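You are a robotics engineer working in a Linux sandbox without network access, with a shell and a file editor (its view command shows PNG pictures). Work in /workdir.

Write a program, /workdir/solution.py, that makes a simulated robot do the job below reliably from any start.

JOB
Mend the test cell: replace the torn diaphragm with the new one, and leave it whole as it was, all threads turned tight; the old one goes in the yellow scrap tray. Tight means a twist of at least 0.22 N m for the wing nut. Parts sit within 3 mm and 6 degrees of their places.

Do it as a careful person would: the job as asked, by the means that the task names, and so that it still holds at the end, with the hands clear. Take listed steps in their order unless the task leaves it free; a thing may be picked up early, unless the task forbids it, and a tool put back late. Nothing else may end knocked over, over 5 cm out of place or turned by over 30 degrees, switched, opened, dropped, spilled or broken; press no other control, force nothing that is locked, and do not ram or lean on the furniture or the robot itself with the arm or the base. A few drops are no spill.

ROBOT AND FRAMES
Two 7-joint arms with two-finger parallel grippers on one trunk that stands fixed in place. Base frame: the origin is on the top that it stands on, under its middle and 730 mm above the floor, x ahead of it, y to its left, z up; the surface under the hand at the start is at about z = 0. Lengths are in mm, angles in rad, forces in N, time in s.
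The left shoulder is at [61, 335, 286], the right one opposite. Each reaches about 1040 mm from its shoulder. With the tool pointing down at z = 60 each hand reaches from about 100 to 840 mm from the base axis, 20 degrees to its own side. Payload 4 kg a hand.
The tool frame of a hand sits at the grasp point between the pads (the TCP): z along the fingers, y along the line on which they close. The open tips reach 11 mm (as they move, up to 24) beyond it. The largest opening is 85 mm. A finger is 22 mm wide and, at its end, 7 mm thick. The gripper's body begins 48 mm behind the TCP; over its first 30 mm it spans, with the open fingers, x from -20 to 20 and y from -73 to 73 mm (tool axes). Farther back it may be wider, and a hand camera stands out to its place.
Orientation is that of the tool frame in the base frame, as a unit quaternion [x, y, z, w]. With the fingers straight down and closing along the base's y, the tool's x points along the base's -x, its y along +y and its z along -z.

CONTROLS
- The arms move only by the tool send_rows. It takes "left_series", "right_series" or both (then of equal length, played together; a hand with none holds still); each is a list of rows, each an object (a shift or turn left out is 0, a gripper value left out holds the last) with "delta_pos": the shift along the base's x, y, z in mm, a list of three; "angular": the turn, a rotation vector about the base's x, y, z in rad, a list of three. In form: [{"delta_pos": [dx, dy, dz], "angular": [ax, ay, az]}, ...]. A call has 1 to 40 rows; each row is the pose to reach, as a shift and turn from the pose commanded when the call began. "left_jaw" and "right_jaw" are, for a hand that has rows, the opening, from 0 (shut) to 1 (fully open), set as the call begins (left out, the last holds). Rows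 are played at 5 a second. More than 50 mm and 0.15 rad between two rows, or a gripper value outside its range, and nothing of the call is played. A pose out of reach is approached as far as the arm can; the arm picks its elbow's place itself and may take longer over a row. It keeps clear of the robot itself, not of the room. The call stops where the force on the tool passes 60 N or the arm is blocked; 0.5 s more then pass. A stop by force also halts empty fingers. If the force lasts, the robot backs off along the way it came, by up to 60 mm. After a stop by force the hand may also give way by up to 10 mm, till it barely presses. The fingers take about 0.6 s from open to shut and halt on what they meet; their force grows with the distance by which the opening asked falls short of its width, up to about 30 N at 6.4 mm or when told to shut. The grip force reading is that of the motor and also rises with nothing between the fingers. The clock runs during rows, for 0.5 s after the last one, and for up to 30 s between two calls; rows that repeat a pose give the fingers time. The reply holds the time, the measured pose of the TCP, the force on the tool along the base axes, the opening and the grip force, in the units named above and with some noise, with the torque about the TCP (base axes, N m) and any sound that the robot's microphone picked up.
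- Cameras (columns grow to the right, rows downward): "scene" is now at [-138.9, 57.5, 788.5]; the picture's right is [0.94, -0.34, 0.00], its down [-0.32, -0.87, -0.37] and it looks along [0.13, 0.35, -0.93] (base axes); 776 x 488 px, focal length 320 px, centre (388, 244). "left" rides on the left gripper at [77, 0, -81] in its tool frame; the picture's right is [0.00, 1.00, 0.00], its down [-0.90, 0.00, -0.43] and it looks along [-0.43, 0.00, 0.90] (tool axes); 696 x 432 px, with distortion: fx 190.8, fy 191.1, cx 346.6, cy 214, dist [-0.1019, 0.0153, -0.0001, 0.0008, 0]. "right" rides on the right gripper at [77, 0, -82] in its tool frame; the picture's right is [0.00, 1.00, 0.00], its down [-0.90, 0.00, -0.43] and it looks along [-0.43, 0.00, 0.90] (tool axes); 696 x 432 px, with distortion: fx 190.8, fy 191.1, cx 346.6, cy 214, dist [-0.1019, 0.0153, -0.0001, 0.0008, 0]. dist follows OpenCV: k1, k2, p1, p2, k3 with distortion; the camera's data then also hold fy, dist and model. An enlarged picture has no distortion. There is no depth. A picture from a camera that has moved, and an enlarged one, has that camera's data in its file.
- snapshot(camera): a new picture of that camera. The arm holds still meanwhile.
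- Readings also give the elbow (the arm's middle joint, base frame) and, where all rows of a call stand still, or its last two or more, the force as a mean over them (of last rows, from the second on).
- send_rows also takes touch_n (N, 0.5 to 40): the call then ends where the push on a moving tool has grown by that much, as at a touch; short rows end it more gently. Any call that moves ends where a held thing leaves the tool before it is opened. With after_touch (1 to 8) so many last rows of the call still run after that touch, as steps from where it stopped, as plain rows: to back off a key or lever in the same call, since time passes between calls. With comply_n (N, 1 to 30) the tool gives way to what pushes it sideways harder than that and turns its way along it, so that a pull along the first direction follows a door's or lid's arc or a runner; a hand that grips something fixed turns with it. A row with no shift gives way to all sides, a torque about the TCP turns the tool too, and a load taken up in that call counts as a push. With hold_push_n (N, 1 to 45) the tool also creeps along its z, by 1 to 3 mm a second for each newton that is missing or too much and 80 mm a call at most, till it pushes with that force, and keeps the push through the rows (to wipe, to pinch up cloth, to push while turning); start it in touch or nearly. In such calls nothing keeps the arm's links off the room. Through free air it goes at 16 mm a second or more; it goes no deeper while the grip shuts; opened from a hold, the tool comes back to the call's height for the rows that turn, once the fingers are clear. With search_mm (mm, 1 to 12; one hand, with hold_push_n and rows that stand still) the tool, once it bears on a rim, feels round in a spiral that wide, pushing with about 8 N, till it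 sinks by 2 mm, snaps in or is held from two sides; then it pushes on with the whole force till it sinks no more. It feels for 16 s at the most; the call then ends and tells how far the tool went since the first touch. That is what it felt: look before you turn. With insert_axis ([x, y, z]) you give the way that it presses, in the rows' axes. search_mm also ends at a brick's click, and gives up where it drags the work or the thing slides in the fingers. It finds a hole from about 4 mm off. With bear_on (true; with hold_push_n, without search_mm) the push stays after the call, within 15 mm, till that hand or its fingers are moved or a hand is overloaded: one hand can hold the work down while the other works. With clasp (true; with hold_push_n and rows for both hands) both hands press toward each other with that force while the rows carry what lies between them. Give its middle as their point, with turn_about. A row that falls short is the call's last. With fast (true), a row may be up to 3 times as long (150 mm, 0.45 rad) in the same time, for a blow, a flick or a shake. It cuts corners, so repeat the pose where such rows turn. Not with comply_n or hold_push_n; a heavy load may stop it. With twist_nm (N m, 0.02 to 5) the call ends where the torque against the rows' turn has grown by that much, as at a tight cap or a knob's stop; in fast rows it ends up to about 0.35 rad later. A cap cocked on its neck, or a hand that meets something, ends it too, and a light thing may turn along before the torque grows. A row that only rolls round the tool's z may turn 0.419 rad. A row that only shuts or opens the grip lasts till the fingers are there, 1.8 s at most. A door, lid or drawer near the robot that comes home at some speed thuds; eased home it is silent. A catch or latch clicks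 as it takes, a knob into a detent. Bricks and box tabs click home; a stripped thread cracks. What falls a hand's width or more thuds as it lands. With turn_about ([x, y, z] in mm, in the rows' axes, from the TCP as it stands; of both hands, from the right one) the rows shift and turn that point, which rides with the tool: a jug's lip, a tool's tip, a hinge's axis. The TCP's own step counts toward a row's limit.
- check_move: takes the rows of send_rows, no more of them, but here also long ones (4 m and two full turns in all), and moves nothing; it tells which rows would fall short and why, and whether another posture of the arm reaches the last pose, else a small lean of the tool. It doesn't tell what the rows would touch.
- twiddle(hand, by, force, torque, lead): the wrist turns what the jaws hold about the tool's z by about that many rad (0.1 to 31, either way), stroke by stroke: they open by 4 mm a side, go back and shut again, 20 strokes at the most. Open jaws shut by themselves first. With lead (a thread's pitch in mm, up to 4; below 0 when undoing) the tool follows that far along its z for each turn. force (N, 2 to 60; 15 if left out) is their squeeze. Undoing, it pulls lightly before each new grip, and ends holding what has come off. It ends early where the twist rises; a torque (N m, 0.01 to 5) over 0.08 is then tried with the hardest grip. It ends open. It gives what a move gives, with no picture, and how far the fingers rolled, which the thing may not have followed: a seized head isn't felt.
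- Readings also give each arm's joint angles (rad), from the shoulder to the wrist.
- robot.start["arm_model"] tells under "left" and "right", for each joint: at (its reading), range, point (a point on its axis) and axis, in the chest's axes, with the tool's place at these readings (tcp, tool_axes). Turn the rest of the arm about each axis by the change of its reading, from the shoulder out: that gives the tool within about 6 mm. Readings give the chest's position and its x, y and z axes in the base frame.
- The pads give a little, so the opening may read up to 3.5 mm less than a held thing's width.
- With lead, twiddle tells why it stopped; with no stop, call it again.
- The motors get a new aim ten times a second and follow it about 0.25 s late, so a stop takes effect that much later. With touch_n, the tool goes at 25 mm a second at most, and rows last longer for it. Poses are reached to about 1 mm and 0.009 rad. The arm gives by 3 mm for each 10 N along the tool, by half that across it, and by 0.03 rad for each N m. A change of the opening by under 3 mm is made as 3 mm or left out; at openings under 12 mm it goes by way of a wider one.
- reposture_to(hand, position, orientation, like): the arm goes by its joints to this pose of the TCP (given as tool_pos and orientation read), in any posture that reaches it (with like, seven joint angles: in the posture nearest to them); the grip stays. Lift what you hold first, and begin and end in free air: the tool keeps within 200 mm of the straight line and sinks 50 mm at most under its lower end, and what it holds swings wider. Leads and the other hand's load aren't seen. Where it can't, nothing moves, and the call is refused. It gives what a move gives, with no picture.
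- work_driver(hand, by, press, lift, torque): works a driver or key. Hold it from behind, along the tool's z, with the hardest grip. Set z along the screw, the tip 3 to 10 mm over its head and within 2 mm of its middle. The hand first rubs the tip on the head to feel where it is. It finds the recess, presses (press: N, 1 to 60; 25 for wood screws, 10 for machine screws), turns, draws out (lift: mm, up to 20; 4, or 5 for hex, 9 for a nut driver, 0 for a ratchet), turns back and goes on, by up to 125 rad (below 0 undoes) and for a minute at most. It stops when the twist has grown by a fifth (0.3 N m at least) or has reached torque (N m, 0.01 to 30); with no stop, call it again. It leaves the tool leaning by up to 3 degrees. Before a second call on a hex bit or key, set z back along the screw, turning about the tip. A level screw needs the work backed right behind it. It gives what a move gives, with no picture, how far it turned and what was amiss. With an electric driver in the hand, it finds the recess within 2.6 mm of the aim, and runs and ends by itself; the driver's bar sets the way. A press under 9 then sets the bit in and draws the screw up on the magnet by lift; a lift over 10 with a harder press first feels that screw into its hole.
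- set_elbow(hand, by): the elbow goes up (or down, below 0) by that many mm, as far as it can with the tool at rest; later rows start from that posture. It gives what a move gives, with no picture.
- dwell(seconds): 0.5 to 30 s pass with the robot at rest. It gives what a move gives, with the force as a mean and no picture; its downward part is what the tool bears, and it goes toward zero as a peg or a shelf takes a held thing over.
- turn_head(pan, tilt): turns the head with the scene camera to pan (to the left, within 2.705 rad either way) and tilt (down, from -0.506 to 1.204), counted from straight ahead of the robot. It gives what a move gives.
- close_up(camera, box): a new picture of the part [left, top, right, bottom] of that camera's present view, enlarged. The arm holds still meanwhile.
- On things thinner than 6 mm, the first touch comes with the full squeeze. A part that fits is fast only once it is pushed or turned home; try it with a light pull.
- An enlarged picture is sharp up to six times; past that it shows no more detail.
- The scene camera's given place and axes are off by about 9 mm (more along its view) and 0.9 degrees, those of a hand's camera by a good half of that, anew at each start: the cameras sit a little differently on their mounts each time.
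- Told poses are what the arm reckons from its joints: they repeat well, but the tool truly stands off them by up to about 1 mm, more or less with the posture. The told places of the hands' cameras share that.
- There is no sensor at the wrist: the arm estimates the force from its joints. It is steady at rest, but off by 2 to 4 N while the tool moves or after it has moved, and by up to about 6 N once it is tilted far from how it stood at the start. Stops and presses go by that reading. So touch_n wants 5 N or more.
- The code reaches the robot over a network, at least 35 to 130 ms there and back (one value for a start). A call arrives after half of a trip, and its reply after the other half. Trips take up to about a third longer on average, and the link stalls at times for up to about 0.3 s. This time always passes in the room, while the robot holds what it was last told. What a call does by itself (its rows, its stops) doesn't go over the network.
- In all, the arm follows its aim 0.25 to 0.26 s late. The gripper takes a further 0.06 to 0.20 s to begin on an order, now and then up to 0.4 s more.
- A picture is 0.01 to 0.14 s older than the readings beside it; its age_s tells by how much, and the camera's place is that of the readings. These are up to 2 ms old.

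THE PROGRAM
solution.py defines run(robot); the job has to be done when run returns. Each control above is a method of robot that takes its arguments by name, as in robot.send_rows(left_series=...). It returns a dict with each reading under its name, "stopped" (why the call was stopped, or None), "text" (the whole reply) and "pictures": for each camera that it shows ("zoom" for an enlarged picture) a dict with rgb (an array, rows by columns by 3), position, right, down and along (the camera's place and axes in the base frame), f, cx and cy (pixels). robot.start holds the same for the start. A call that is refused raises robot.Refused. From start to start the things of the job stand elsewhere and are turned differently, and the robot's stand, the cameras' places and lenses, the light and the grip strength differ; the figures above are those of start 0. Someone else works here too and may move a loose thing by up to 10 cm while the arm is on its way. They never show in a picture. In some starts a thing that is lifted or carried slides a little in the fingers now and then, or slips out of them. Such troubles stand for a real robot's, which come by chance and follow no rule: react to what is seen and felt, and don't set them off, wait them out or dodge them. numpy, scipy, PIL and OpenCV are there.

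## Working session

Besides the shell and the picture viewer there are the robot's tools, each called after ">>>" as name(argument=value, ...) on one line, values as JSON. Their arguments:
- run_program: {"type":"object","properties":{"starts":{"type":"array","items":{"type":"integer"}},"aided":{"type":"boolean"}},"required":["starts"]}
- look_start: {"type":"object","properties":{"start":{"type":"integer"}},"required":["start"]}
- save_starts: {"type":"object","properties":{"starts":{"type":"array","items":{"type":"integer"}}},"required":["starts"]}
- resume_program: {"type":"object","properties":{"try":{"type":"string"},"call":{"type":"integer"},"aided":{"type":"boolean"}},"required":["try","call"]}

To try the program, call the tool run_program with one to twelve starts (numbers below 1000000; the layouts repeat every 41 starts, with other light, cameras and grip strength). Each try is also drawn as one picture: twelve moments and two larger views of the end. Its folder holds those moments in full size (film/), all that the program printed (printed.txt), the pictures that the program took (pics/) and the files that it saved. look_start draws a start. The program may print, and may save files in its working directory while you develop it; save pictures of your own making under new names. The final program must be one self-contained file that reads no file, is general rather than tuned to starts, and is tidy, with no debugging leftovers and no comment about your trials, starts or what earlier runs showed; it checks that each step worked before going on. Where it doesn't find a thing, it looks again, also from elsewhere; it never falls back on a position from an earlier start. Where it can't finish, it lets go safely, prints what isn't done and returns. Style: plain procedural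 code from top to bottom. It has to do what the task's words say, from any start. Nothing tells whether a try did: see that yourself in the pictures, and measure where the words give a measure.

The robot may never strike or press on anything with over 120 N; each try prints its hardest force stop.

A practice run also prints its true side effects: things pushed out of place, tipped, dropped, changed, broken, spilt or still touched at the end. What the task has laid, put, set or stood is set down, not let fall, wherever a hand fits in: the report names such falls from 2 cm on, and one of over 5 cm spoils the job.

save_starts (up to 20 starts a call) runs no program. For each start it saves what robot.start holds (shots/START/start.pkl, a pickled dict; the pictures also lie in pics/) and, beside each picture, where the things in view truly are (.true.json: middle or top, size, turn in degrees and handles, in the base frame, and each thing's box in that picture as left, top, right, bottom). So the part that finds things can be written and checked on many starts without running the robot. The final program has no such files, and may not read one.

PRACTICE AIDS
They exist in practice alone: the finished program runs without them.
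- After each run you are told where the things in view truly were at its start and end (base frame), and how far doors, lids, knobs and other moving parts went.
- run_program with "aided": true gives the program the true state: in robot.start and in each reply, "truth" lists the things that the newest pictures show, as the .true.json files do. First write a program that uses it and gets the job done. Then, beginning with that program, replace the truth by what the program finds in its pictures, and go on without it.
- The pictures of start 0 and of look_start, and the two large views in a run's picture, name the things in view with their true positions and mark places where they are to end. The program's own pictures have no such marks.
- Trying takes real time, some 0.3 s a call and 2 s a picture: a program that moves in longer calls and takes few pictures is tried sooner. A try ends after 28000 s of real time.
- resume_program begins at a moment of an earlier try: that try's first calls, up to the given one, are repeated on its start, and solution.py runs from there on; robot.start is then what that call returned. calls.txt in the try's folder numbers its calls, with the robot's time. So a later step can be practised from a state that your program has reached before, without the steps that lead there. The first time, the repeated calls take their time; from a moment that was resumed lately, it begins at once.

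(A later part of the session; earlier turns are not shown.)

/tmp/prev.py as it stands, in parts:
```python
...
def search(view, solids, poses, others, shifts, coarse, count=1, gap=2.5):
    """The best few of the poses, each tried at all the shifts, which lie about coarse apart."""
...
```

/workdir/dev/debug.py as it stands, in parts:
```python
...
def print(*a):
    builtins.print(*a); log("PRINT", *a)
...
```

>>> run_program(starts=[246,249,252,262,266,269,273,275,282,284,285,286])

```text
start 246: the simulator could not run this start; take another

start 249: the program ran to its end; ended at 1131 s after 652 calls; force stops 0; side effects: none; picture: runs/046_start249/film.png
truly, at the start (base frame, mm): new diaphragm middle [284.0, 144.0, 10.0], turned 14.0 degrees; clamp ring middle [156.0, 156.0, 46.0], turned -135.0 degrees; cell cover middle [156.0, 156.0, 72.0], turned -135.0 degrees; wing nut middle [204.0, 204.0, 75.0], turned -135.0 degrees; wing nut middle [107.0, 107.0, 75.0], turned -135.0 degrees; yellow scrap tray top [322.0, 279.0, 4.0], turned -135.0 degrees; leaflet middle [417.0, 44.0, 133.0], turned -139.0 degrees; air hose middle [459.0, 516.0, 3.0]; air hose middle [388.0, 586.0, 3.0]; hose plug middle [542.0, 567.0, 8.0], turned -32.0 degrees; hose plug middle [511.0, 598.0, 8.0], turned 103.0 degrees; hose plug middle [471.0, 638.0, 8.0], turned -19.0 degrees; scrap tray middle [322.0, 279.0, 14.0], turned -135.0 degrees; hose plug middle [440.0, 669.0, 8.0], turned 122.0 degrees
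truly, at the end (base frame, mm): new diaphragm middle [155.0, 156.0, 45.0], turned 29.0 degrees; cell cover middle [155.0, 155.0, 72.0], turned -135.0 degrees; wing nut middle [204.0, 204.0, 75.0], turned 108.0 degrees; wing nut middle [107.0, 107.0, 75.0], turned 40.0 degrees; torn diaphragm middle [323.0, 279.0, 14.0], turned -150.0 degrees; yellow scrap tray top [322.0, 280.0, 4.0], turned -135.0 degrees; scrap tray middle [322.0, 280.0, 14.0], turned -135.0 degrees; leaflet middle [417.0, 44.0, 133.0], turned -139.0 degrees; hose plug middle [440.0, 669.0, 8.0], turned 122.0 degrees; hose plug middle [471.0, 638.0, 8.0], turned -19.0 degrees; air hose middle [388.0, 586.0, 3.0]
The test cell is mended and the torn diaphragm lies in the tray.

start 252: the program ran to its end; ended at 1122 s after 652 calls; force stops 0; side effects: none; picture: runs/046_start252/film.png
truly, at the start (base frame, mm): new diaphragm middle [9.0, 142.0, 10.0], turned 51.0 degrees; clamp ring middle [156.0, 156.0, 46.0], turned -135.0 degrees; cell cover middle [156.0, 156.0, 72.0], turned -135.0 degrees; wing nut middle [204.0, 204.0, 75.0], turned -135.0 degrees; wing nut middle [107.0, 107.0, 75.0], turned -135.0 degrees; yellow scrap tray top [322.0, 279.0, 4.0], turned -135.0 degrees; leaflet middle [338.0, -31.0, 133.0], turned -139.0 degrees; air hose middle [459.0, 516.0, 3.0]; air hose middle [388.0, 586.0, 3.0]; scrap tray middle [322.0, 279.0, 14.0], turned -135.0 degrees; hose plug middle [542.0, 567.0, 8.0], turned -32.0 degrees; hose plug middle [511.0, 598.0, 8.0], turned 103.0 degrees; hose plug middle [471.0, 638.0, 8.0], turned -19.0 degrees; hose plug middle [440.0, 669.0, 8.0], turned 122.0 degrees
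truly, at the end (base frame, mm): cell cover middle [156.0, 155.0, 72.0], turned -135.0 degrees; wing nut middle [204.0, 204.0, 75.0], turned 108.0 degrees; wing nut middle [107.0, 107.0, 75.0], turned 25.0 degrees; torn diaphragm middle [323.0, 279.0, 14.0], turned -150.0 degrees; yellow scrap tray top [322.0, 279.0, 4.0], turned -135.0 degrees; scrap tray middle [322.0, 279.0, 14.0], turned -135.0 degrees; leaflet middle [338.0, -31.0, 133.0], turned -139.0 degrees; hose plug middle [440.0, 669.0, 8.0], turned 122.0 degrees
The test cell is mended and the torn diaphragm lies in the tray.

start 262: the program ran to its end; ended at 1131 s after 669 calls; force stops 0; side effects: none; picture: runs/046_start262/film.png
truly, at the start (base frame, mm): new diaphragm middle [239.0, -525.0, 10.0], turned -57.0 degrees; clamp ring middle [339.0, -481.0, 46.0], turned -45.0 degrees; cell cover middle [339.0, -481.0, 72.0], turned -45.0 degrees; wing nut middle [291.0, -433.0, 75.0], turned -45.0 degrees; wing nut middle [388.0, -529.0, 75.0], turned -45.0 degrees; yellow scrap tray top [216.0, -315.0, 4.0], turned -45.0 degrees; leaflet middle [506.0, -257.0, 133.0], turned -48.0 degrees; scrap tray middle [216.0, -315.0, 14.0], turned -45.0 degrees
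truly, at the end (base frame, mm): new diaphragm middle [340.0, -481.0, 45.0], turned -42.0 degrees; clamp ring middle [340.0, -482.0, 46.0], turned -45.0 degrees; cell cover middle [340.0, -481.0, 72.0], turned -45.0 degrees; wing nut middle [291.0, -433.0, 75.0], turned -46.0 degrees; wing nut middle [388.0, -529.0, 75.0], turned -2.0 degrees; torn diaphragm middle [222.0, -309.0, 14.0], turned -135.0 degrees; yellow scrap tray top [216.0, -315.0, 4.0], turned -45.0 degrees; leaflet middle [506.0, -257.0, 133.0], turned -48.0 degrees; scrap tray middle [216.0, -315.0, 14.0], turned -45.0 degrees; stud cap middle [608.0, -809.0, 12.0], turned -43.0 degrees; blanking plug middle [655.0, -762.0, 12.0], turned -56.0 degrees; stud cap middle [562.0, -855.0, 12.0], turned -35.0 degrees; cable grommet middle [515.0, -901.0, 15.0], turned -37.0 degrees
The test cell is mended and the torn diaphragm lies in the tray.

start 266: the program ran to its end; ended at 1114 s after 654 calls; force stops 0; side effects: none; picture: runs/046_start266/film.png
truly, at the start (base frame, mm): new diaphragm middle [8.0, 208.0, 10.0], turned 115.0 degrees; clamp ring middle [156.0, 156.0, 46.0], turned -135.0 degrees; cell cover middle [156.0, 156.0, 72.0], turned -135.0 degrees; wing nut middle [204.0, 204.0, 75.0], turned -135.0 degrees; wing nut middle [107.0, 107.0, 75.0], turned -135.0 degrees; yellow scrap tray top [322.0, 279.0, 4.0], turned -135.0 degrees; leaflet middle [350.0, 15.0, 133.0], turned -129.0 degrees; air hose middle [459.0, 516.0, 3.0]; air hose middle [388.0, 586.0, 3.0]; hose plug middle [542.0, 567.0, 8.0], turned -32.0 degrees; hose plug middle [511.0, 598.0, 8.0], turned 103.0 degrees; hose plug middle [471.0, 638.0, 8.0], turned -19.0 degrees; hose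 plug middle [440.0, 669.0, 8.0], turned 122.0 degrees; scrap tray middle [322.0, 279.0, 14.0], turned -135.0 degrees
truly, at the end (base frame, mm): cell cover middle [155.0, 155.0, 72.0], turned -135.0 degrees; wing nut middle [204.0, 204.0, 75.0], turned 107.0 degrees; wing nut middle [107.0, 107.0, 75.0], turned 38.0 degrees; torn diaphragm middle [323.0, 281.0, 14.0], turned -150.0 degrees; yellow scrap tray top [322.0, 280.0, 4.0], turned -135.0 degrees; scrap tray middle [322.0, 280.0, 14.0], turned -135.0 degrees; leaflet middle [350.0, 15.0, 133.0], turned -129.0 degrees; hose plug middle [440.0, 669.0, 8.0], turned 122.0 degrees; hose plug middle [471.0, 638.0, 8.0], turned -19.0 degrees; air hose middle [388.0, 586.0, 3.0]; hose plug middle [511.0, 598.0, 8.0], turned 103.0 degrees
The test cell is mended and the torn diaphragm lies in the tray.

start 269: the program ran to its end; ended at 1199 s after 675 calls; force stops 0; side effects: none; picture: runs/046_start269/film.png
truly, at the start (base frame, mm): new diaphragm middle [89.0, 58.0, 10.0], turned 39.0 degrees; clamp ring middle [156.0, 226.0, 46.0], turned -135.0 degrees; cell cover middle [156.0, 226.0, 72.0], turned -135.0 degrees; wing nut middle [204.0, 274.0, 75.0], turned -135.0 degrees; wing nut middle [107.0, 178.0, 75.0], turned -135.0 degrees; yellow scrap tray top [322.0, 350.0, 4.0], turned -135.0 degrees; leaflet middle [392.0, 83.0, 133.0], turned -122.0 degrees; air hose middle [459.0, 587.0, 3.0]; hose plug middle [511.0, 669.0, 8.0], turned 103.0 degrees; hose plug middle [542.0, 638.0, 8.0], turned -32.0 degrees; air hose middle [388.0, 657.0, 3.0]; hose plug middle [471.0, 708.0, 8.0], turned -19.0 degrees; hose plug middle [440.0, 740.0, 8.0], turned 122.0 degrees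; scrap tray middle [322.0, 350.0, 14.0], turned -135.0 degrees
truly, at the end (base frame, mm): cell cover middle [155.0, 226.0, 72.0], turned -135.0 degrees; wing nut middle [204.0, 274.0, 75.0], turned -88.0 degrees; wing nut middle [107.0, 178.0, 75.0], turned 65.0 degrees; torn diaphragm middle [321.0, 352.0, 14.0], turned -151.0 degrees; yellow scrap tray top [322.0, 350.0, 4.0], turned -135.0 degrees; scrap tray middle [322.0, 350.0, 14.0], turned -135.0 degrees; leaflet middle [392.0, 83.0, 133.0], turned -122.0 degrees; hose plug middle [440.0, 740.0, 8.0], turned 122.0 degrees; air hose middle [388.0, 657.0, 3.0]
The cover has slipped out of the fingers.
The test cell is mended and the torn diaphragm lies in the tray.

start 273: the program ran to its end; ended at 1191 s after 663 calls; force stops 0; side effects: none; picture: runs/046_start273/film.png
truly, at the start (base frame, mm): new diaphragm middle [22.0, 121.0, 10.0], turned 68.0 degrees; clamp ring middle [156.0, 226.0, 46.0], turned -135.0 degrees; cell cover middle [156.0, 226.0, 72.0], turned -135.0 degrees; wing nut middle [204.0, 274.0, 75.0], turned -135.0 degrees; wing nut middle [107.0, 178.0, 75.0], turned -135.0 degrees; yellow scrap tray top [283.0, 332.0, 4.0], turned 137.0 degrees; leaflet middle [445.0, 119.0, 133.0], turned -141.0 degrees; air hose middle [459.0, 587.0, 3.0]; air hose middle [388.0, 657.0, 3.0]; hose plug middle [542.0, 638.0, 8.0], turned -32.0 degrees; hose plug middle [511.0, 669.0, 8.0], turned 103.0 degrees; hose plug middle [471.0, 708.0, 8.0], turned -19.0 degrees; scrap tray middle [283.0, 332.0, 14.0], turned 137.0 degrees; hose plug middle [440.0, 740.0, 8.0], turned 122.0 degrees
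truly, at the end (base frame, mm): cell cover middle [155.0, 227.0, 72.0], turned -135.0 degrees; wing nut middle [204.0, 274.0, 75.0], turned -86.0 degrees; wing nut middle [107.0, 178.0, 75.0], turned 55.0 degrees; torn diaphragm middle [284.0, 331.0, 14.0], turned -147.0 degrees; yellow scrap tray top [283.0, 333.0, 4.0], turned 137.0 degrees; scrap tray middle [283.0, 333.0, 14.0], turned 137.0 degrees; leaflet middle [445.0, 119.0, 133.0], turned -141.0 degrees
The test cell is mended and the torn diaphragm lies in the tray.

start 275: the program ran to its end; ended at 1166 s after 695 calls; force stops 0; side effects: none; picture: runs/046_start275/film.png
truly, at the start (base frame, mm): new diaphragm middle [31.0, 178.0, 10.0], turned 30.0 degrees; clamp ring middle [156.0, 156.0, 46.0], turned -135.0 degrees; cell cover middle [156.0, 156.0, 72.0], turned -135.0 degrees; wing nut middle [204.0, 204.0, 75.0], turned -135.0 degrees; wing nut middle [107.0, 107.0, 75.0], turned -135.0 degrees; yellow scrap tray top [322.0, 279.0, 4.0], turned -135.0 degrees; leaflet middle [367.0, 38.0, 133.0], turned -128.0 degrees; air hose middle [388.0, 586.0, 3.0]; hose plug middle [440.0, 669.0, 8.0], turned 122.0 degrees; hose plug middle [471.0, 638.0, 8.0], turned -19.0 degrees; hose plug middle [511.0, 598.0, 8.0], turned 103.0 degrees; air hose middle [459.0, 516.0, 3.0]; hose plug middle [542.0, 567.0, 8.0], turned -32.0 degrees; scrap tray middle [322.0, 279.0, 14.0], turned -135.0 degrees
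truly, at the end (base frame, mm): clamp ring middle [155.0, 156.0, 46.0], turned -135.0 degrees; cell cover middle [156.0, 155.0, 72.0], turned 45.0 degrees; wing nut middle [204.0, 204.0, 75.0], turned 106.0 degrees; wing nut middle [107.0, 107.0, 75.0], turned 26.0 degrees; torn diaphragm middle [323.0, 278.0, 14.0], turned -150.0 degrees; yellow scrap tray top [322.0, 279.0, 4.0], turned -135.0 degrees; scrap tray middle [322.0, 279.0, 14.0], turned -135.0 degrees; leaflet middle [367.0, 38.0, 133.0], turned -128.0 degrees; hose plug middle [440.0, 669.0, 8.0], turned 122.0 degrees
The test cell is mended and the torn diaphragm lies in the tray.

start 282: the program ran to its end; ended at 1170 s after 683 calls; force stops 0; side effects: none; picture: runs/046_start282/film.png
truly, at the start (base frame, mm): new diaphragm middle [277.0, 227.0, 10.0], turned -81.0 degrees; clamp ring middle [191.0, 262.0, 46.0], turned -135.0 degrees; cell cover middle [191.0, 262.0, 72.0], turned -135.0 degrees; wing nut middle [239.0, 310.0, 75.0], turned -135.0 degrees; wing nut middle [143.0, 214.0, 75.0], turned -135.0 degrees; yellow scrap tray top [357.0, 385.0, 4.0], turned -135.0 degrees; leaflet middle [401.0, 93.0, 133.0], turned -143.0 degrees; air hose middle [494.0, 622.0, 3.0]; air hose middle [424.0, 692.0, 3.0]; hose plug middle [546.0, 704.0, 8.0], turned 103.0 degrees; hose plug middle [506.0, 744.0, 8.0], turned -19.0 degrees; hose plug middle [577.0, 673.0, 8.0], turned -32.0 degrees; hose plug middle [475.0, 775.0, 8.0], turned 122.0 degrees; scrap tray middle [357.0, 385.0, 14.0], turned -135.0 degrees
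truly, at the end (base frame, mm): new diaphragm middle [191.0, 262.0, 45.0], turned -66.0 degrees; cell cover middle [190.0, 262.0, 72.0], turned -135.0 degrees; wing nut middle [239.0, 310.0, 75.0], turned 104.0 degrees; wing nut middle [143.0, 214.0, 75.0], turned -155.0 degrees; torn diaphragm middle [358.0, 386.0, 14.0], turned -130.0 degrees; yellow scrap tray top [357.0, 385.0, 4.0], turned -135.0 degrees; scrap tray middle [357.0, 385.0, 14.0], turned -135.0 degrees; leaflet middle [401.0, 93.0, 133.0], turned -143.0 degrees
The test cell is mended and the torn diaphragm lies in the tray.

start 284: the program ran to its end; ended at 1235 s after 725 calls; force stops 0; side effects: none; picture: runs/046_start284/film.png
truly, at the start (base frame, mm): new diaphragm middle [43.0, 216.0, 10.0], turned 87.0 degrees; clamp ring middle [156.0, 226.0, 46.0], turned -135.0 degrees; cell cover middle [156.0, 226.0, 72.0], turned -135.0 degrees; wing nut middle [204.0, 274.0, 75.0], turned -135.0 degrees; wing nut middle [107.0, 178.0, 75.0], turned -135.0 degrees; yellow scrap tray top [322.0, 350.0, 4.0], turned -135.0 degrees; leaflet middle [351.0, 22.0, 133.0], turned -125.0 degrees; scrap tray middle [322.0, 350.0, 14.0], turned -135.0 degrees; air hose middle [459.0, 587.0, 3.0]; air hose middle [388.0, 657.0, 3.0]; hose plug middle [542.0, 638.0, 8.0], turned -32.0 degrees; hose plug middle [511.0, 669.0, 8.0], turned 103.0 degrees; hose plug middle [471.0, 708.0, 8.0], turned -19.0 degrees; hose plug middle [440.0, 740.0, 8.0], turned 122.0 degrees
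truly, at the end (base frame, mm): cell cover middle [155.0, 226.0, 72.0], turned -135.0 degrees; wing nut middle [204.0, 274.0, 75.0], turned -77.0 degrees; wing nut middle [107.0, 178.0, 75.0], turned 30.0 degrees; torn diaphragm middle [323.0, 351.0, 14.0], turned -150.0 degrees; yellow scrap tray top [322.0, 351.0, 4.0], turned -135.0 degrees; scrap tray middle [322.0, 351.0, 14.0], turned -135.0 degrees; leaflet middle [351.0, 22.0, 133.0], turned -125.0 degrees
The test cell is mended and the torn diaphragm lies in the tray.

start 285: the program ran to its end; ended at 1158 s after 668 calls; force stops 0; side effects: none; picture: runs/046_start285/film.png
truly, at the start (base frame, mm): new diaphragm middle [258.0, -544.0, 10.0], turned -113.0 degrees; clamp ring middle [339.0, -481.0, 46.0], turned -45.0 degrees; cell cover middle [339.0, -481.0, 72.0], turned -45.0 degrees; wing nut middle [291.0, -433.0, 75.0], turned -45.0 degrees; wing nut middle [388.0, -529.0, 75.0], turned -45.0 degrees; yellow scrap tray top [216.0, -315.0, 4.0], turned -45.0 degrees; leaflet middle [415.0, -206.0, 133.0], turned -47.0 degrees; stud cap middle [608.0, -809.0, 12.0], turned -43.0 degrees; blanking plug middle [655.0, -762.0, 12.0], turned -56.0 degrees; stud cap middle [562.0, -855.0, 12.0], turned -35.0 degrees; cable grommet middle [515.0, -901.0, 15.0], turned -37.0 degrees; gaiter middle [703.0, -812.0, 18.0], turned -47.0 degrees; square bung middle [656.0, -857.0, 9.0], turned -35.0 degrees; square bung middle [749.0, -762.0, 9.0], turned -51.0 degrees; blanking plug middle [608.0, -903.0, 12.0], turned -48.0 degrees
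truly, at the end (base frame, mm): new diaphragm middle [340.0, -481.0, 45.0], turned -83.0 degrees; clamp ring middle [340.0, -480.0, 46.0], turned -45.0 degrees; cell cover middle [339.0, -480.0, 72.0], turned -45.0 degrees; wing nut middle [291.0, -433.0, 75.0], turned -55.0 degrees; wing nut middle [388.0, -529.0, 75.0], turned 1.0 degrees; torn diaphragm middle [221.0, -310.0, 14.0], turned -135.0 degrees; yellow scrap tray top [216.0, -315.0, 4.0], turned -45.0 degrees; leaflet middle [415.0, -206.0, 133.0], turned -47.0 degrees; scrap tray middle [216.0, -315.0, 14.0], turned -45.0 degrees; stud cap middle [608.0, -809.0, 12.0], turned -43.0 degrees; blanking plug middle [655.0, -762.0, 12.0], turned -56.0 degrees; stud cap middle [562.0, -855.0, 12.0], turned -35.0 degrees; cable grommet middle [515.0, -901.0, 15.0], turned -37.0 degrees
The test cell is mended and the torn diaphragm lies in the tray.

start 286: the program ran to its end; ended at 1162 s after 672 calls; force stops 0; side effects: none; picture: runs/046_start286/film.png
truly, at the start (base frame, mm): new diaphragm middle [4.0, 154.0, 10.0], turned 36.0 degrees; clamp ring middle [156.0, 226.0, 46.0], turned -135.0 degrees; cell cover middle [156.0, 226.0, 72.0], turned -135.0 degrees; wing nut middle [204.0, 274.0, 75.0], turned -135.0 degrees; wing nut middle [107.0, 178.0, 75.0], turned -135.0 degrees; yellow scrap tray top [322.0, 350.0, 4.0], turned -135.0 degrees; leaflet middle [383.0, 110.0, 133.0], turned -126.0 degrees; air hose middle [459.0, 587.0, 3.0]; hose plug middle [542.0, 638.0, 8.0], turned -32.0 degrees; hose plug middle [511.0, 669.0, 8.0], turned 103.0 degrees; air hose middle [388.0, 657.0, 3.0]; hose plug middle [471.0, 708.0, 8.0], turned -19.0 degrees; hose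 plug middle [440.0, 740.0, 8.0], turned 122.0 degrees; scrap tray middle [322.0, 350.0, 14.0], turned -135.0 degrees
truly, at the end (base frame, mm): cell cover middle [155.0, 226.0, 72.0], turned -135.0 degrees; wing nut middle [204.0, 274.0, 75.0], turned -161.0 degrees; wing nut middle [107.0, 178.0, 75.0], turned 40.0 degrees; torn diaphragm middle [323.0, 351.0, 14.0], turned -150.0 degrees; yellow scrap tray top [322.0, 351.0, 4.0], turned -135.0 degrees; scrap tray middle [322.0, 351.0, 14.0], turned -135.0 degrees; leaflet middle [383.0, 110.0, 133.0], turned -126.0 degrees
The test cell is mended and the torn diaphragm lies in the tray.
```

```bash
cd /workdir; python3 dev/zs.py 046_start275:250:290 046_start275:500:580 046_start286:520:730 046_start269:250:300 046_start269:510:560; cp pics/m.png pics/m1.png; python3 dev/zs.py 046_start284:100:780; cp pics/m.png pics/m2.png; sed -n 140,260p src/h_plan.py; grep -n "def blobs" -A22 src/*.py
```

```text
    return None


def plan_taking(job, name, goals, leans):
    """The stance that takes a part so that it can be brought to one of the goals, that goal, and the stance there."""
    pose, points = job["things"][name]["pose"], hand_points(job["things"][name]["opening"])
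    margins = (skyline(job, name), LEEWAY, 0.0), (skyline(job, name, 1), 1.0, 6.0)
    for lean in leans if goals else []:
        dead_ends = 0
        for (maps, leeway, grace), azimuth in itertools.product(margins, grip_azimuths(job, name)):
            if lean * heading(azimuth) @ pose[:3, 2] > 0.2:
                continue
            stance = grip_stance(job, name, azimuth, lean)
            above = hover(job, name, stance)
            way = [at_height(stance_now(job), max(above[2], stance_now(job)[2])), above, stance]
            if (dead_ends < (6 if name == "cover" else 1) and passable(job, maps, points, way, grace)
                    and reachable(job, way, leeway)):
                plan = plan_placing(job, name, margins[0][0], inverse(tool_at(stance)) @ pose, stance, goals)
                if plan:
                    return stance, *plan
                dead_ends += 1
    return None


def plan_fetching(job, name, goals_of):
    """Chooses how to grip a part; gives the stance, and whether it only serves to stand the part anew on the bench."""
    thing, goals = job["things"][name], goals_of(job, name)
    tilt, hint = tilt_of(thing["pose"]), goals[0].get("lean", 0) if goals else 0
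    usual = [0.0] if name in NUTS else sorted(LEANS, key=lambda lean: abs(lean - hint))
    righting = sorted(np.r_[LEANS, STEEP_LEANS], key=lambda lean: abs(abs(lean) - tilt / 2))
    as_usual, at_widest = tilt < TOPPLED, tilt > TOPPLED and name != "cover"
    if name in NUTS:
        at_widest, as_usual = np.abs(thing["pose"][2, :2]) < 0.5
    for possible, grip, leans, makeshift in ((tilt < ASKEW, PARTS[name], usual, False),
                                             (as_usual, PARTS[name], righting, True),
                                             (at_widest, widest_grip(name), righting, True)):
        if possible:
            thing.update(grip)
            plan = plan_taking(job, name, parking(job, name) if makeshift else goals, leans)
            if plan:
                return plan[0], makeshift
    return None


def room_round(job, taken, points):
    """How far each of some points lies from what a map marks as taken."""
    room = cv2.distanceTransform((taken == 0).astype(np.uint8), cv2.DIST_L2, 5) * MAP_STEP
    return pick_up(room, on_map(job["places"], points))


def parking(job, name):
    """Goals on the bare bench for a part, clear of later parts' lots: its own lot, then near and roomy spots."""
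    places, things, lots = job["places"], job["things"], job["lots"]
    taken = job["ground"] + sum(lots[other]["room"] for other in ORDER[ORDER.index(name) + 1:] if other in lots)
    for other, thing in things.items():
        if other != name and (other == "cell" or not on_cell(job, thing["pose"][:3, 3])):
            berth = {"cell": 2, "tray": 2, "new diaphragm": 14}.get(other, 6)
            taken += cv2.dilate(footprint(places, thing["solids"], thing["pose"]), disc(berth))
    cell = things["cell"]["pose"]
    spots = apply(cell, grid(300, 10 if name == "cover" else 5))
    reach = np.linalg.norm(spots - job["bases"][job["hand"]], axis=1)
    squeeze = np.maximum(110 - room_round(job, job["ground"] > 120, spots[None])[0], 0)
    squeeze += 2 * np.maximum(COLUMN_BERTH - np.linalg.norm(spots - other_column(job), axis=1), 0)
    effort = np.linalg.norm(spots - cell[:3, 3], axis=1) + 3 * (squeeze + np.maximum(np.abs(reach - 472) - 207, 0))
    found = []
    for yaw in yaw_of(cell) + (np.arange(-90, 90, 15) * DEG if name == "cover" else np.zeros(1)):
        points = spots[:, None] + apply(standing((0, 0, 0), yaw), part_points(PARTS[name]["solids"]))
        spare = room_round(job, taken, points).min(1)
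        cost = effort - 6 * np.minimum(spare, 18) + 20 * abs(yaw - yaw_of(cell))
        found += [(cost[i], spots[i], yaw) for i in np.flatnonzero(spare > 5)]
    chosen = []
    for _, spot, yaw in sorted(found, key=lambda entry: entry[0])[:2500]:
        if len(chosen) < 90 and all(apart(spot, at) > 16 or abs(yaw - turn) > 0.4 for at, turn in chosen):
            chosen.append((spot, yaw))
    goals = [{"pose": standing(spot, yaw), "entry": 0, "slack": 12, "leeway": 2 * LEEWAY} for spot, yaw in chosen]
    return [goal for goal in ([lots[name]] if name in lots else []) + goals
            if all(apart(goal["pose"][:3, 3], spot) > 25 for spot in things[name].get("awkward", []))]


def allot_parking(job):
    """Shares the bare bench out among the parts, the most awkward first, each with room for the fingers."""
    things, lots = job["things"], job["lots"]
    for name in ("cover", "clamp ring", *reversed(NUTS), "piston", "spring", "spring cap"):
        parked = {other: dict(things[other], pose=lots[other]["pose"])
                  for other in ORDER[:ORDER.index(name)] if other in lots}
        trial = dict(job, things={other: things[other] for other in ("cell", "tray", "new diaphragm", name)} | parked)
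        plan = plan_taking(trial, name, parking(trial, name), [0.0] if name in NUTS else LEANS)
        if plan:
            goal, stance = plan[1:]
            pose = standing(goal["pose"][:3, 3], stance[3]) if name in NUTS else goal["pose"]
            jaws = [solid for solid in fingers(PARTS[name]["opening"]) if solid["corners"][:, 2].max() > 0]
            room = cv2.dilate(footprint(job["places"], PARTS[name]["solids"], pose), disc(6))
            room |= footprint(job["places"], jaws, tool_at(stance))
            lots[name] = dict(goal, pose=pose, room=room, lean=stance[4], leeway=LEEWAY)


def seat(job, name):
    """A part's seat as a goal, drawn toward where the hand saw the parts as it took them out."""
    pose = seat_of(job, name)
    offset = np.median([job["things"][other]["first seen"] for other in STACK], 0) - pose[:3, 3]
    return [{"pose": shifted(pose, offset * (0.6, 0.6, 0)), "entry": PARTS[name]["entry"], "slack": SNUG}]


def in_tray(job, name):
    spots = sorted(grid(2, 1, (13, 0, 0), (0, 8, 0)), key=np.linalg.norm)
    return [{"pose": job["things"]["tray"]["pose"] @ standing(spot + TRAY_FLOOR * UP), "entry": 24, "slack": 12}
            for spot in spots]


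src/e_scene.py:116:def blobs(view, places, shown, solids):
src/e_scene.py-117-    """Poses for a part at the blots of about its size among the shown places, the likeliest first."""
src/e_scene.py-118-    bench, eye = bench_like(view, places, shown, shown), view["pose"][:3, 3]
src/e_scene.py-119-    if bench is None:
src/e_scene.py-120-        return []
src/e_scene.py-121-    blots = cv2.morphologyEx((shown & ~bench).astype(np.uint8), cv2.MORPH_CLOSE, disc(4))
src/e_scene.py-122-    cv2.fillPoly(blots, cv2.findContours(blots, cv2.RETR_EXTERNAL, cv2.CHAIN_APPROX_SIMPLE)[0], 1)
src/e_scene.py-123-    blots = cv2.morphologyEx(blots, cv2.MORPH_OPEN, disc(6))
src/e_scene.py-124-    found = []
src/e_scene.py-125-    for contour in cv2.findContours(blots, cv2.RETR_EXTERNAL, cv2.CHAIN_APPROX_SIMPLE)[0]:
src/e_scene.py-126-        corners = cv2.boxPoints(cv2.minAreaRect(contour))[:, ::-1] * MAP_STEP + places[0, 0, :2]
src/e_scene.py-127-        pose = standing((*corners.mean(0), 0), bearing(max(np.diff(corners, axis=0), key=np.linalg.norm)))
src/e_scene.py-128-        shade = footprint(places, solids, pose, eye) > 0
src/e_scene.py-129-        if shade.any():
src/e_scene.py-130-            misfit = abs(math.log(cv2.contourArea(contour) / (cv2.dilate(shade * np.uint8(1), disc(4)).sum()) + 1e-6))
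src/e_scene.py-131-            found.append((misfit, shifted(pose, pose[:3, 3] - places[shade].mean(0))))
src/e_scene.py-132-    return [pose for misfit, pose in sorted(found, key=lambda pair: pair[0]) if misfit < 1.2]
src/e_scene.py-133-
src/e_scene.py-134-
src/e_scene.py-135-def patches(view, places, height, test, sizes):
src/e_scene.py-136-    """The patches of one colour on a level plane that have about these two sizes, as (misfit, pose)."""
src/e_scene.py-137-    colours, shown = colours_on_map(view, places, height)
src/e_scene.py-138-    tint = colours - np.median(colours[shown] - colours[shown][:, 1:2], 0)
```

View /workdir/pics/m1.png

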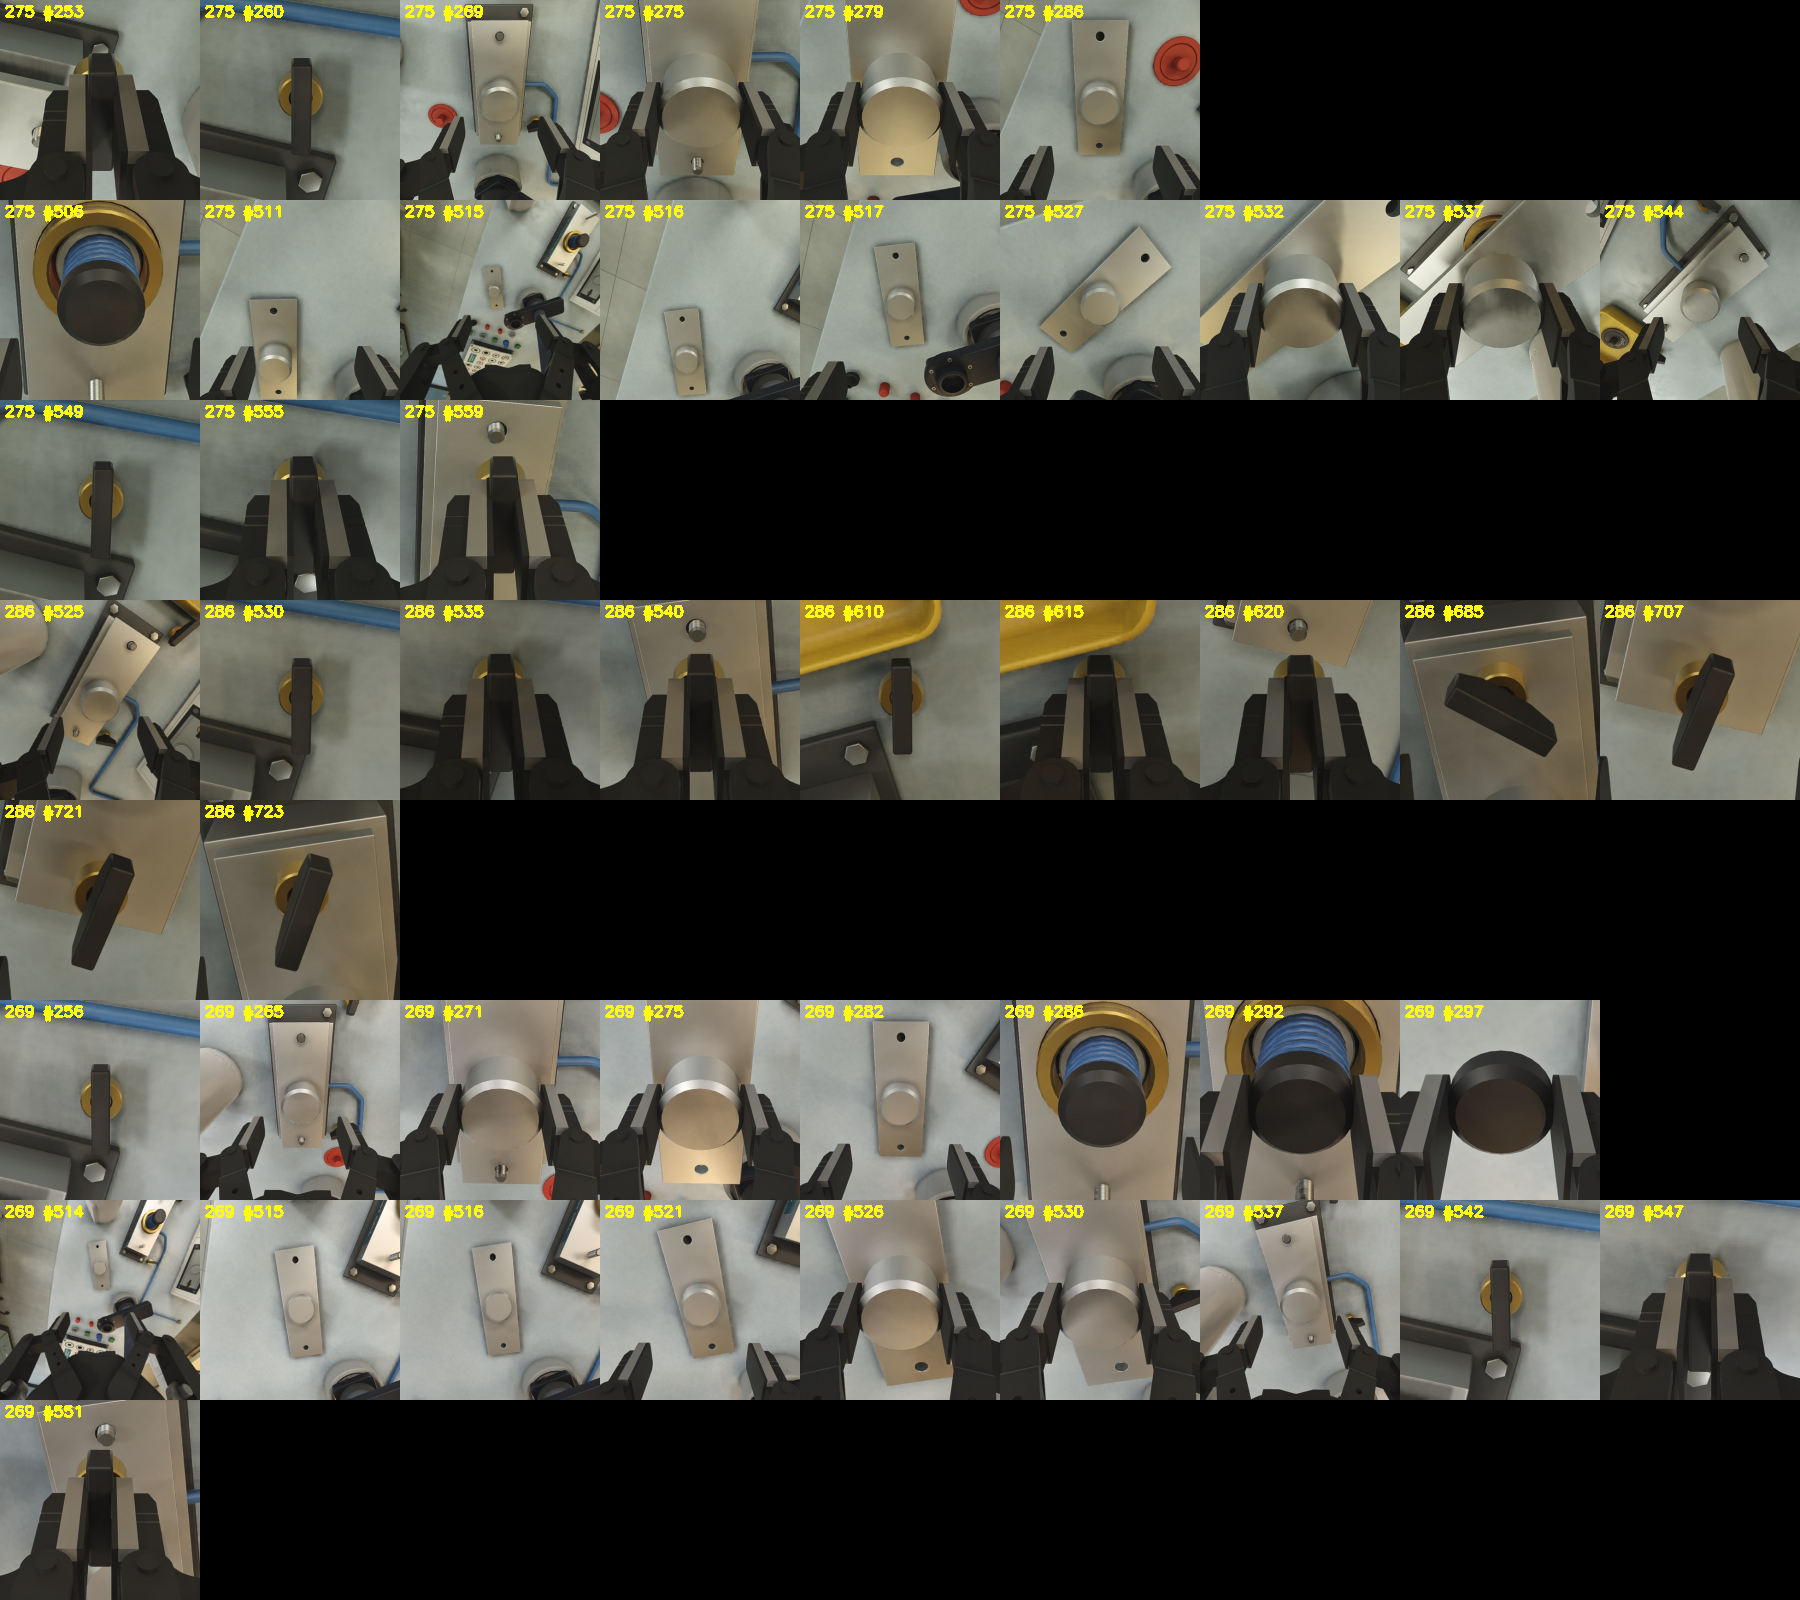

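View /workdir/pics/m2.png

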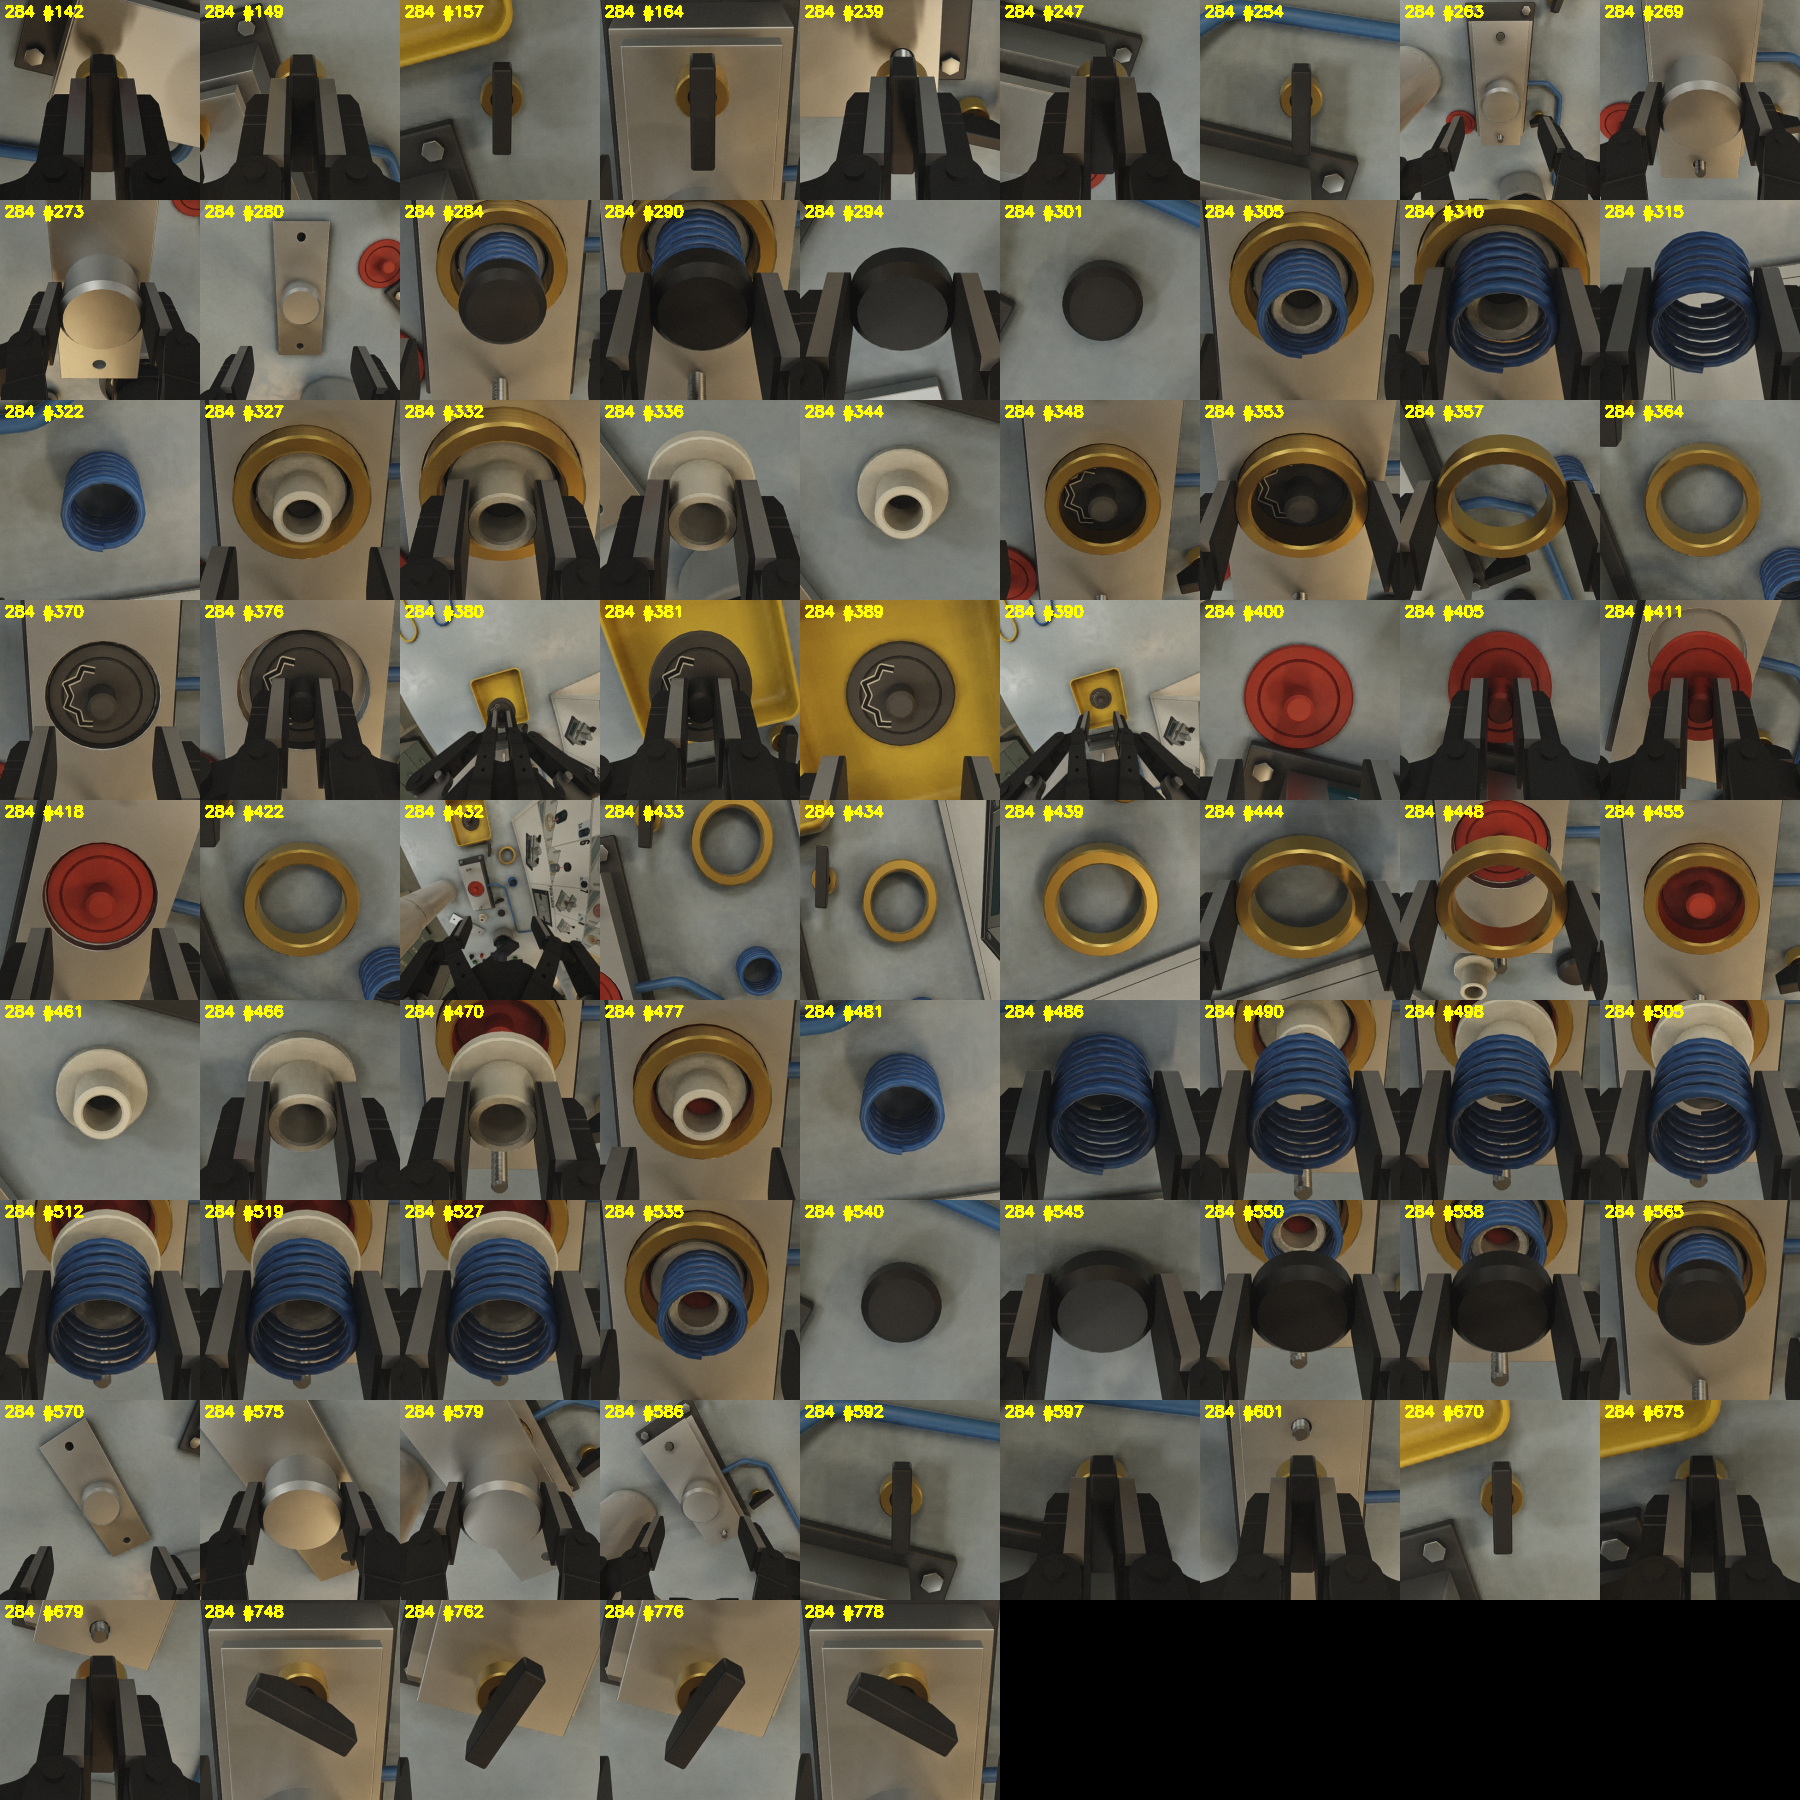

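```bash
cd /workdir; python3 - <<'PY'
import re,glob
import numpy as np
for f in sorted(glob.glob('runs/03[014]_start*/log.txt')+glob.glob('runs/02[789]_start*/log.txt')+glob.glob('runs/042_start*/log.txt')):
    L=open(f).read().split('\n'); out=[]
    for l in L:
        m=re.search(r"< locate \['cover'\] #(\d+) ([\d.]+) .* yaw (-?[\d.]+) true (\S+)",l)
        if m and float(m[2])>0: out.append('%.0f/%s'%(float(m[3]),m[4][:-2]))
    print(f[5:17],' '.join(out))
PY
```

```text
027_start17/ 45/-135 105/-75 105/-75 45/-135
027_start20/ 45/-135 45/-135 45/-135 45/-135
027_start27/ 45/-135 45/-135 45/-135 53/-127 53/-127 53/-127 52/-128 52/-128 45/-135
027_start28/ 45/-135 45/-135 45/-135 45/-135
027_start29/ 45/-135 45/-135 45/-135 45/-135
027_start30/ 45/-135 90/-90
027_start31/ 45/-135 57/-123 57/-123 45/-135
027_start32/ 45/-135 45/-135 45/-135 45/-135
027_start33/ 45/-135 44/-135 44/-135 45/-135
027_start34/ 45/-135 45/-135 45/-135 45/-135
027_start37/ 45/-135 60/-120 61/-119 61/-119 61/-119 45/-135
027_start38/ 45/-135 90/-90 90/-90 45/-135
028_start30/ 45/-135 90/-90 90/-90 45/-135
028_start34/ 45/-135 45/-135 45/-135 45/-135
028_start40/ 45/-135 45/-135 45/-135 45/-135
028_start41/ 45/-135 45/-135 44/-135 45/-135
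028_start43/ 45/-135 44/-135 44/-135 45/-135
028_start46/ 45/-135 135/-45 135/-45 45/-135
028_start48/ -45/-45 -75/-75 -75/-75 -46/-45
028_start50/ 45/-135 60/-120 60/-120 45/-135
028_start52/ 45/-135 60/-120 60/-120 45/-135
028_start54/ 45/-135 45/-135 45/-135 45/-135 45/-135 45/-135 45/-135 45/-135 45/-135 45/-135 45/-135 42/-136 43/-136 44/-136 44/-136 45/-135
028_start57/ -45/-45 -30/-30 -30/-30 -44/-45
028_start77/ 45/-135 120/-60 119/-60 119/-61 119/-61 118/-61 45/-135
029_start42/ 45/-135 42/-138 42/-138 45/-135
029_start43/ 45/-135 60/-120 60/-120 45/-135
029_start44/ 45/-135 45/-135 46/-134 46/-134 45/-135
029_start45/ 45/-135 45/-135 45/-135 45/-135
029_start47/ 45/-135 45/-135 45/-135 45/-135
029_start49/ 45/-135 45/-135 45/-135 45/-135
029_start51/ 45/-135 105/-75 105/-75 44/-135
029_start53/ 45/-135 75/-105 75/-105 45/-135
029_start54/ 45/-135 45/-135 45/-135 45/-135
029_start55/ 45/-135 45/-135 45/-135 45/-135
029_start56/ 45/-135 45/-135 45/-135 45/-135
029_start58/ 45/-135 105/-75 105/-75 45/-135
030_start59/ 46/-135 -0/180 1/180 45/-135
030_start60/ 45/-135 60/-120 60/-120 45/-135
030_start61/ 45/-135 45/-135 45/-135 45/-135
030_start62/ 45/-135 45/-135 45/-135 45/-135
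030_start63/ 45/-135 30/-150 30/-150 45/-135
030_start64/ 45/-135 45/-135 45/-135 45/-135
030_start65/ 45/-135 45/-135 45/-135 45/-135
030_start66/ 45/-135 45/-135 45/-135 45/-135
030_start68/ 45/-135 45/-135
030_start69/ 45/-135 45/-135 45/-135 45/-135
030_start80/ -44/-45 -45/-45 -45/-45 -45/-45
030_start82/ 45/-135 44/-136 44/-136 45/-135
031_start68/ 45/-135 45/-135 45/-135 45/-135
031_start70/ 45/-135 45/-135 45/-135 45/-135
031_start71/ 45/-135 90/-91 90/-91 45/-135
031_start72/ 45/-135 15/-165 15/-165 45/-135
031_start73/ 45/-135 45/-136 45/-136 45/-135
031_start74/ 45/-135 75/-105 75/-105 45/-135
031_start75/ 45/-135 45/-135 45/-135 45/-135
031_start76/ 45/-135 30/-150 30/-150 45/-135
031_start78/ 45/-135 60/-120 60/-120 46/-135
031_start81/ 45/-135 45/-135 45/-135 46/-134
031_start83/ 45/-135 45/-135 45/-135 45/-135 45/-135 45/-135 45/-135
034_start103 45/-135 60/-120 60/-120 45/-135
034_start105 45/-135 90/-90 90/-90 45/-135
034_start106 45/-135 44/-135 44/-136 45/-135
034_start107 45/-135 45/-135 45/-135 45/-135
034_start110 45/-135 60/-120 60/-120 45/-135
034_start111 45/-135 75/-105 75/-105 46/-135
034_start112 45/-135 105/-75 106/-75 44/-136
034_start113 45/-135 45/-135 45/-135 45/-135
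034_start114 45/-135 60/-120 60/-120 45/-135
034_start115 45/-135 45/-135 45/-135 45/-135
034_start95/ 45/-135 45/-135 45/-135 44/-135
042_start117 45/-135 30/-150 30/-150 45/-135
042_start153 45/-135 90/-90 90/-90 45/-135
042_start158 45/-135 30/-150 30/-150 45/-135
042_start165 45/-135 30/-150 30/-150 45/-135
042_start169 45/-135 -15/165 -15/165 45/-135
042_start177 45/-135 41/-139 41/-139 45/-135
042_start30/ 45/-135 91/-90 91/-90 45/-135
042_start42/ 45/-135 30/-150 30/-150 45/-135
042_start46/ 45/-135 135/-45 135/-45 45/-135
042_start54/ 45/-135 45/-135 45/-135 45/-135
042_start76/ 45/-135 30/-150 30/-150 45/-135
042_start95/ 45/-135 45/-135 45/-135 45/-135
```

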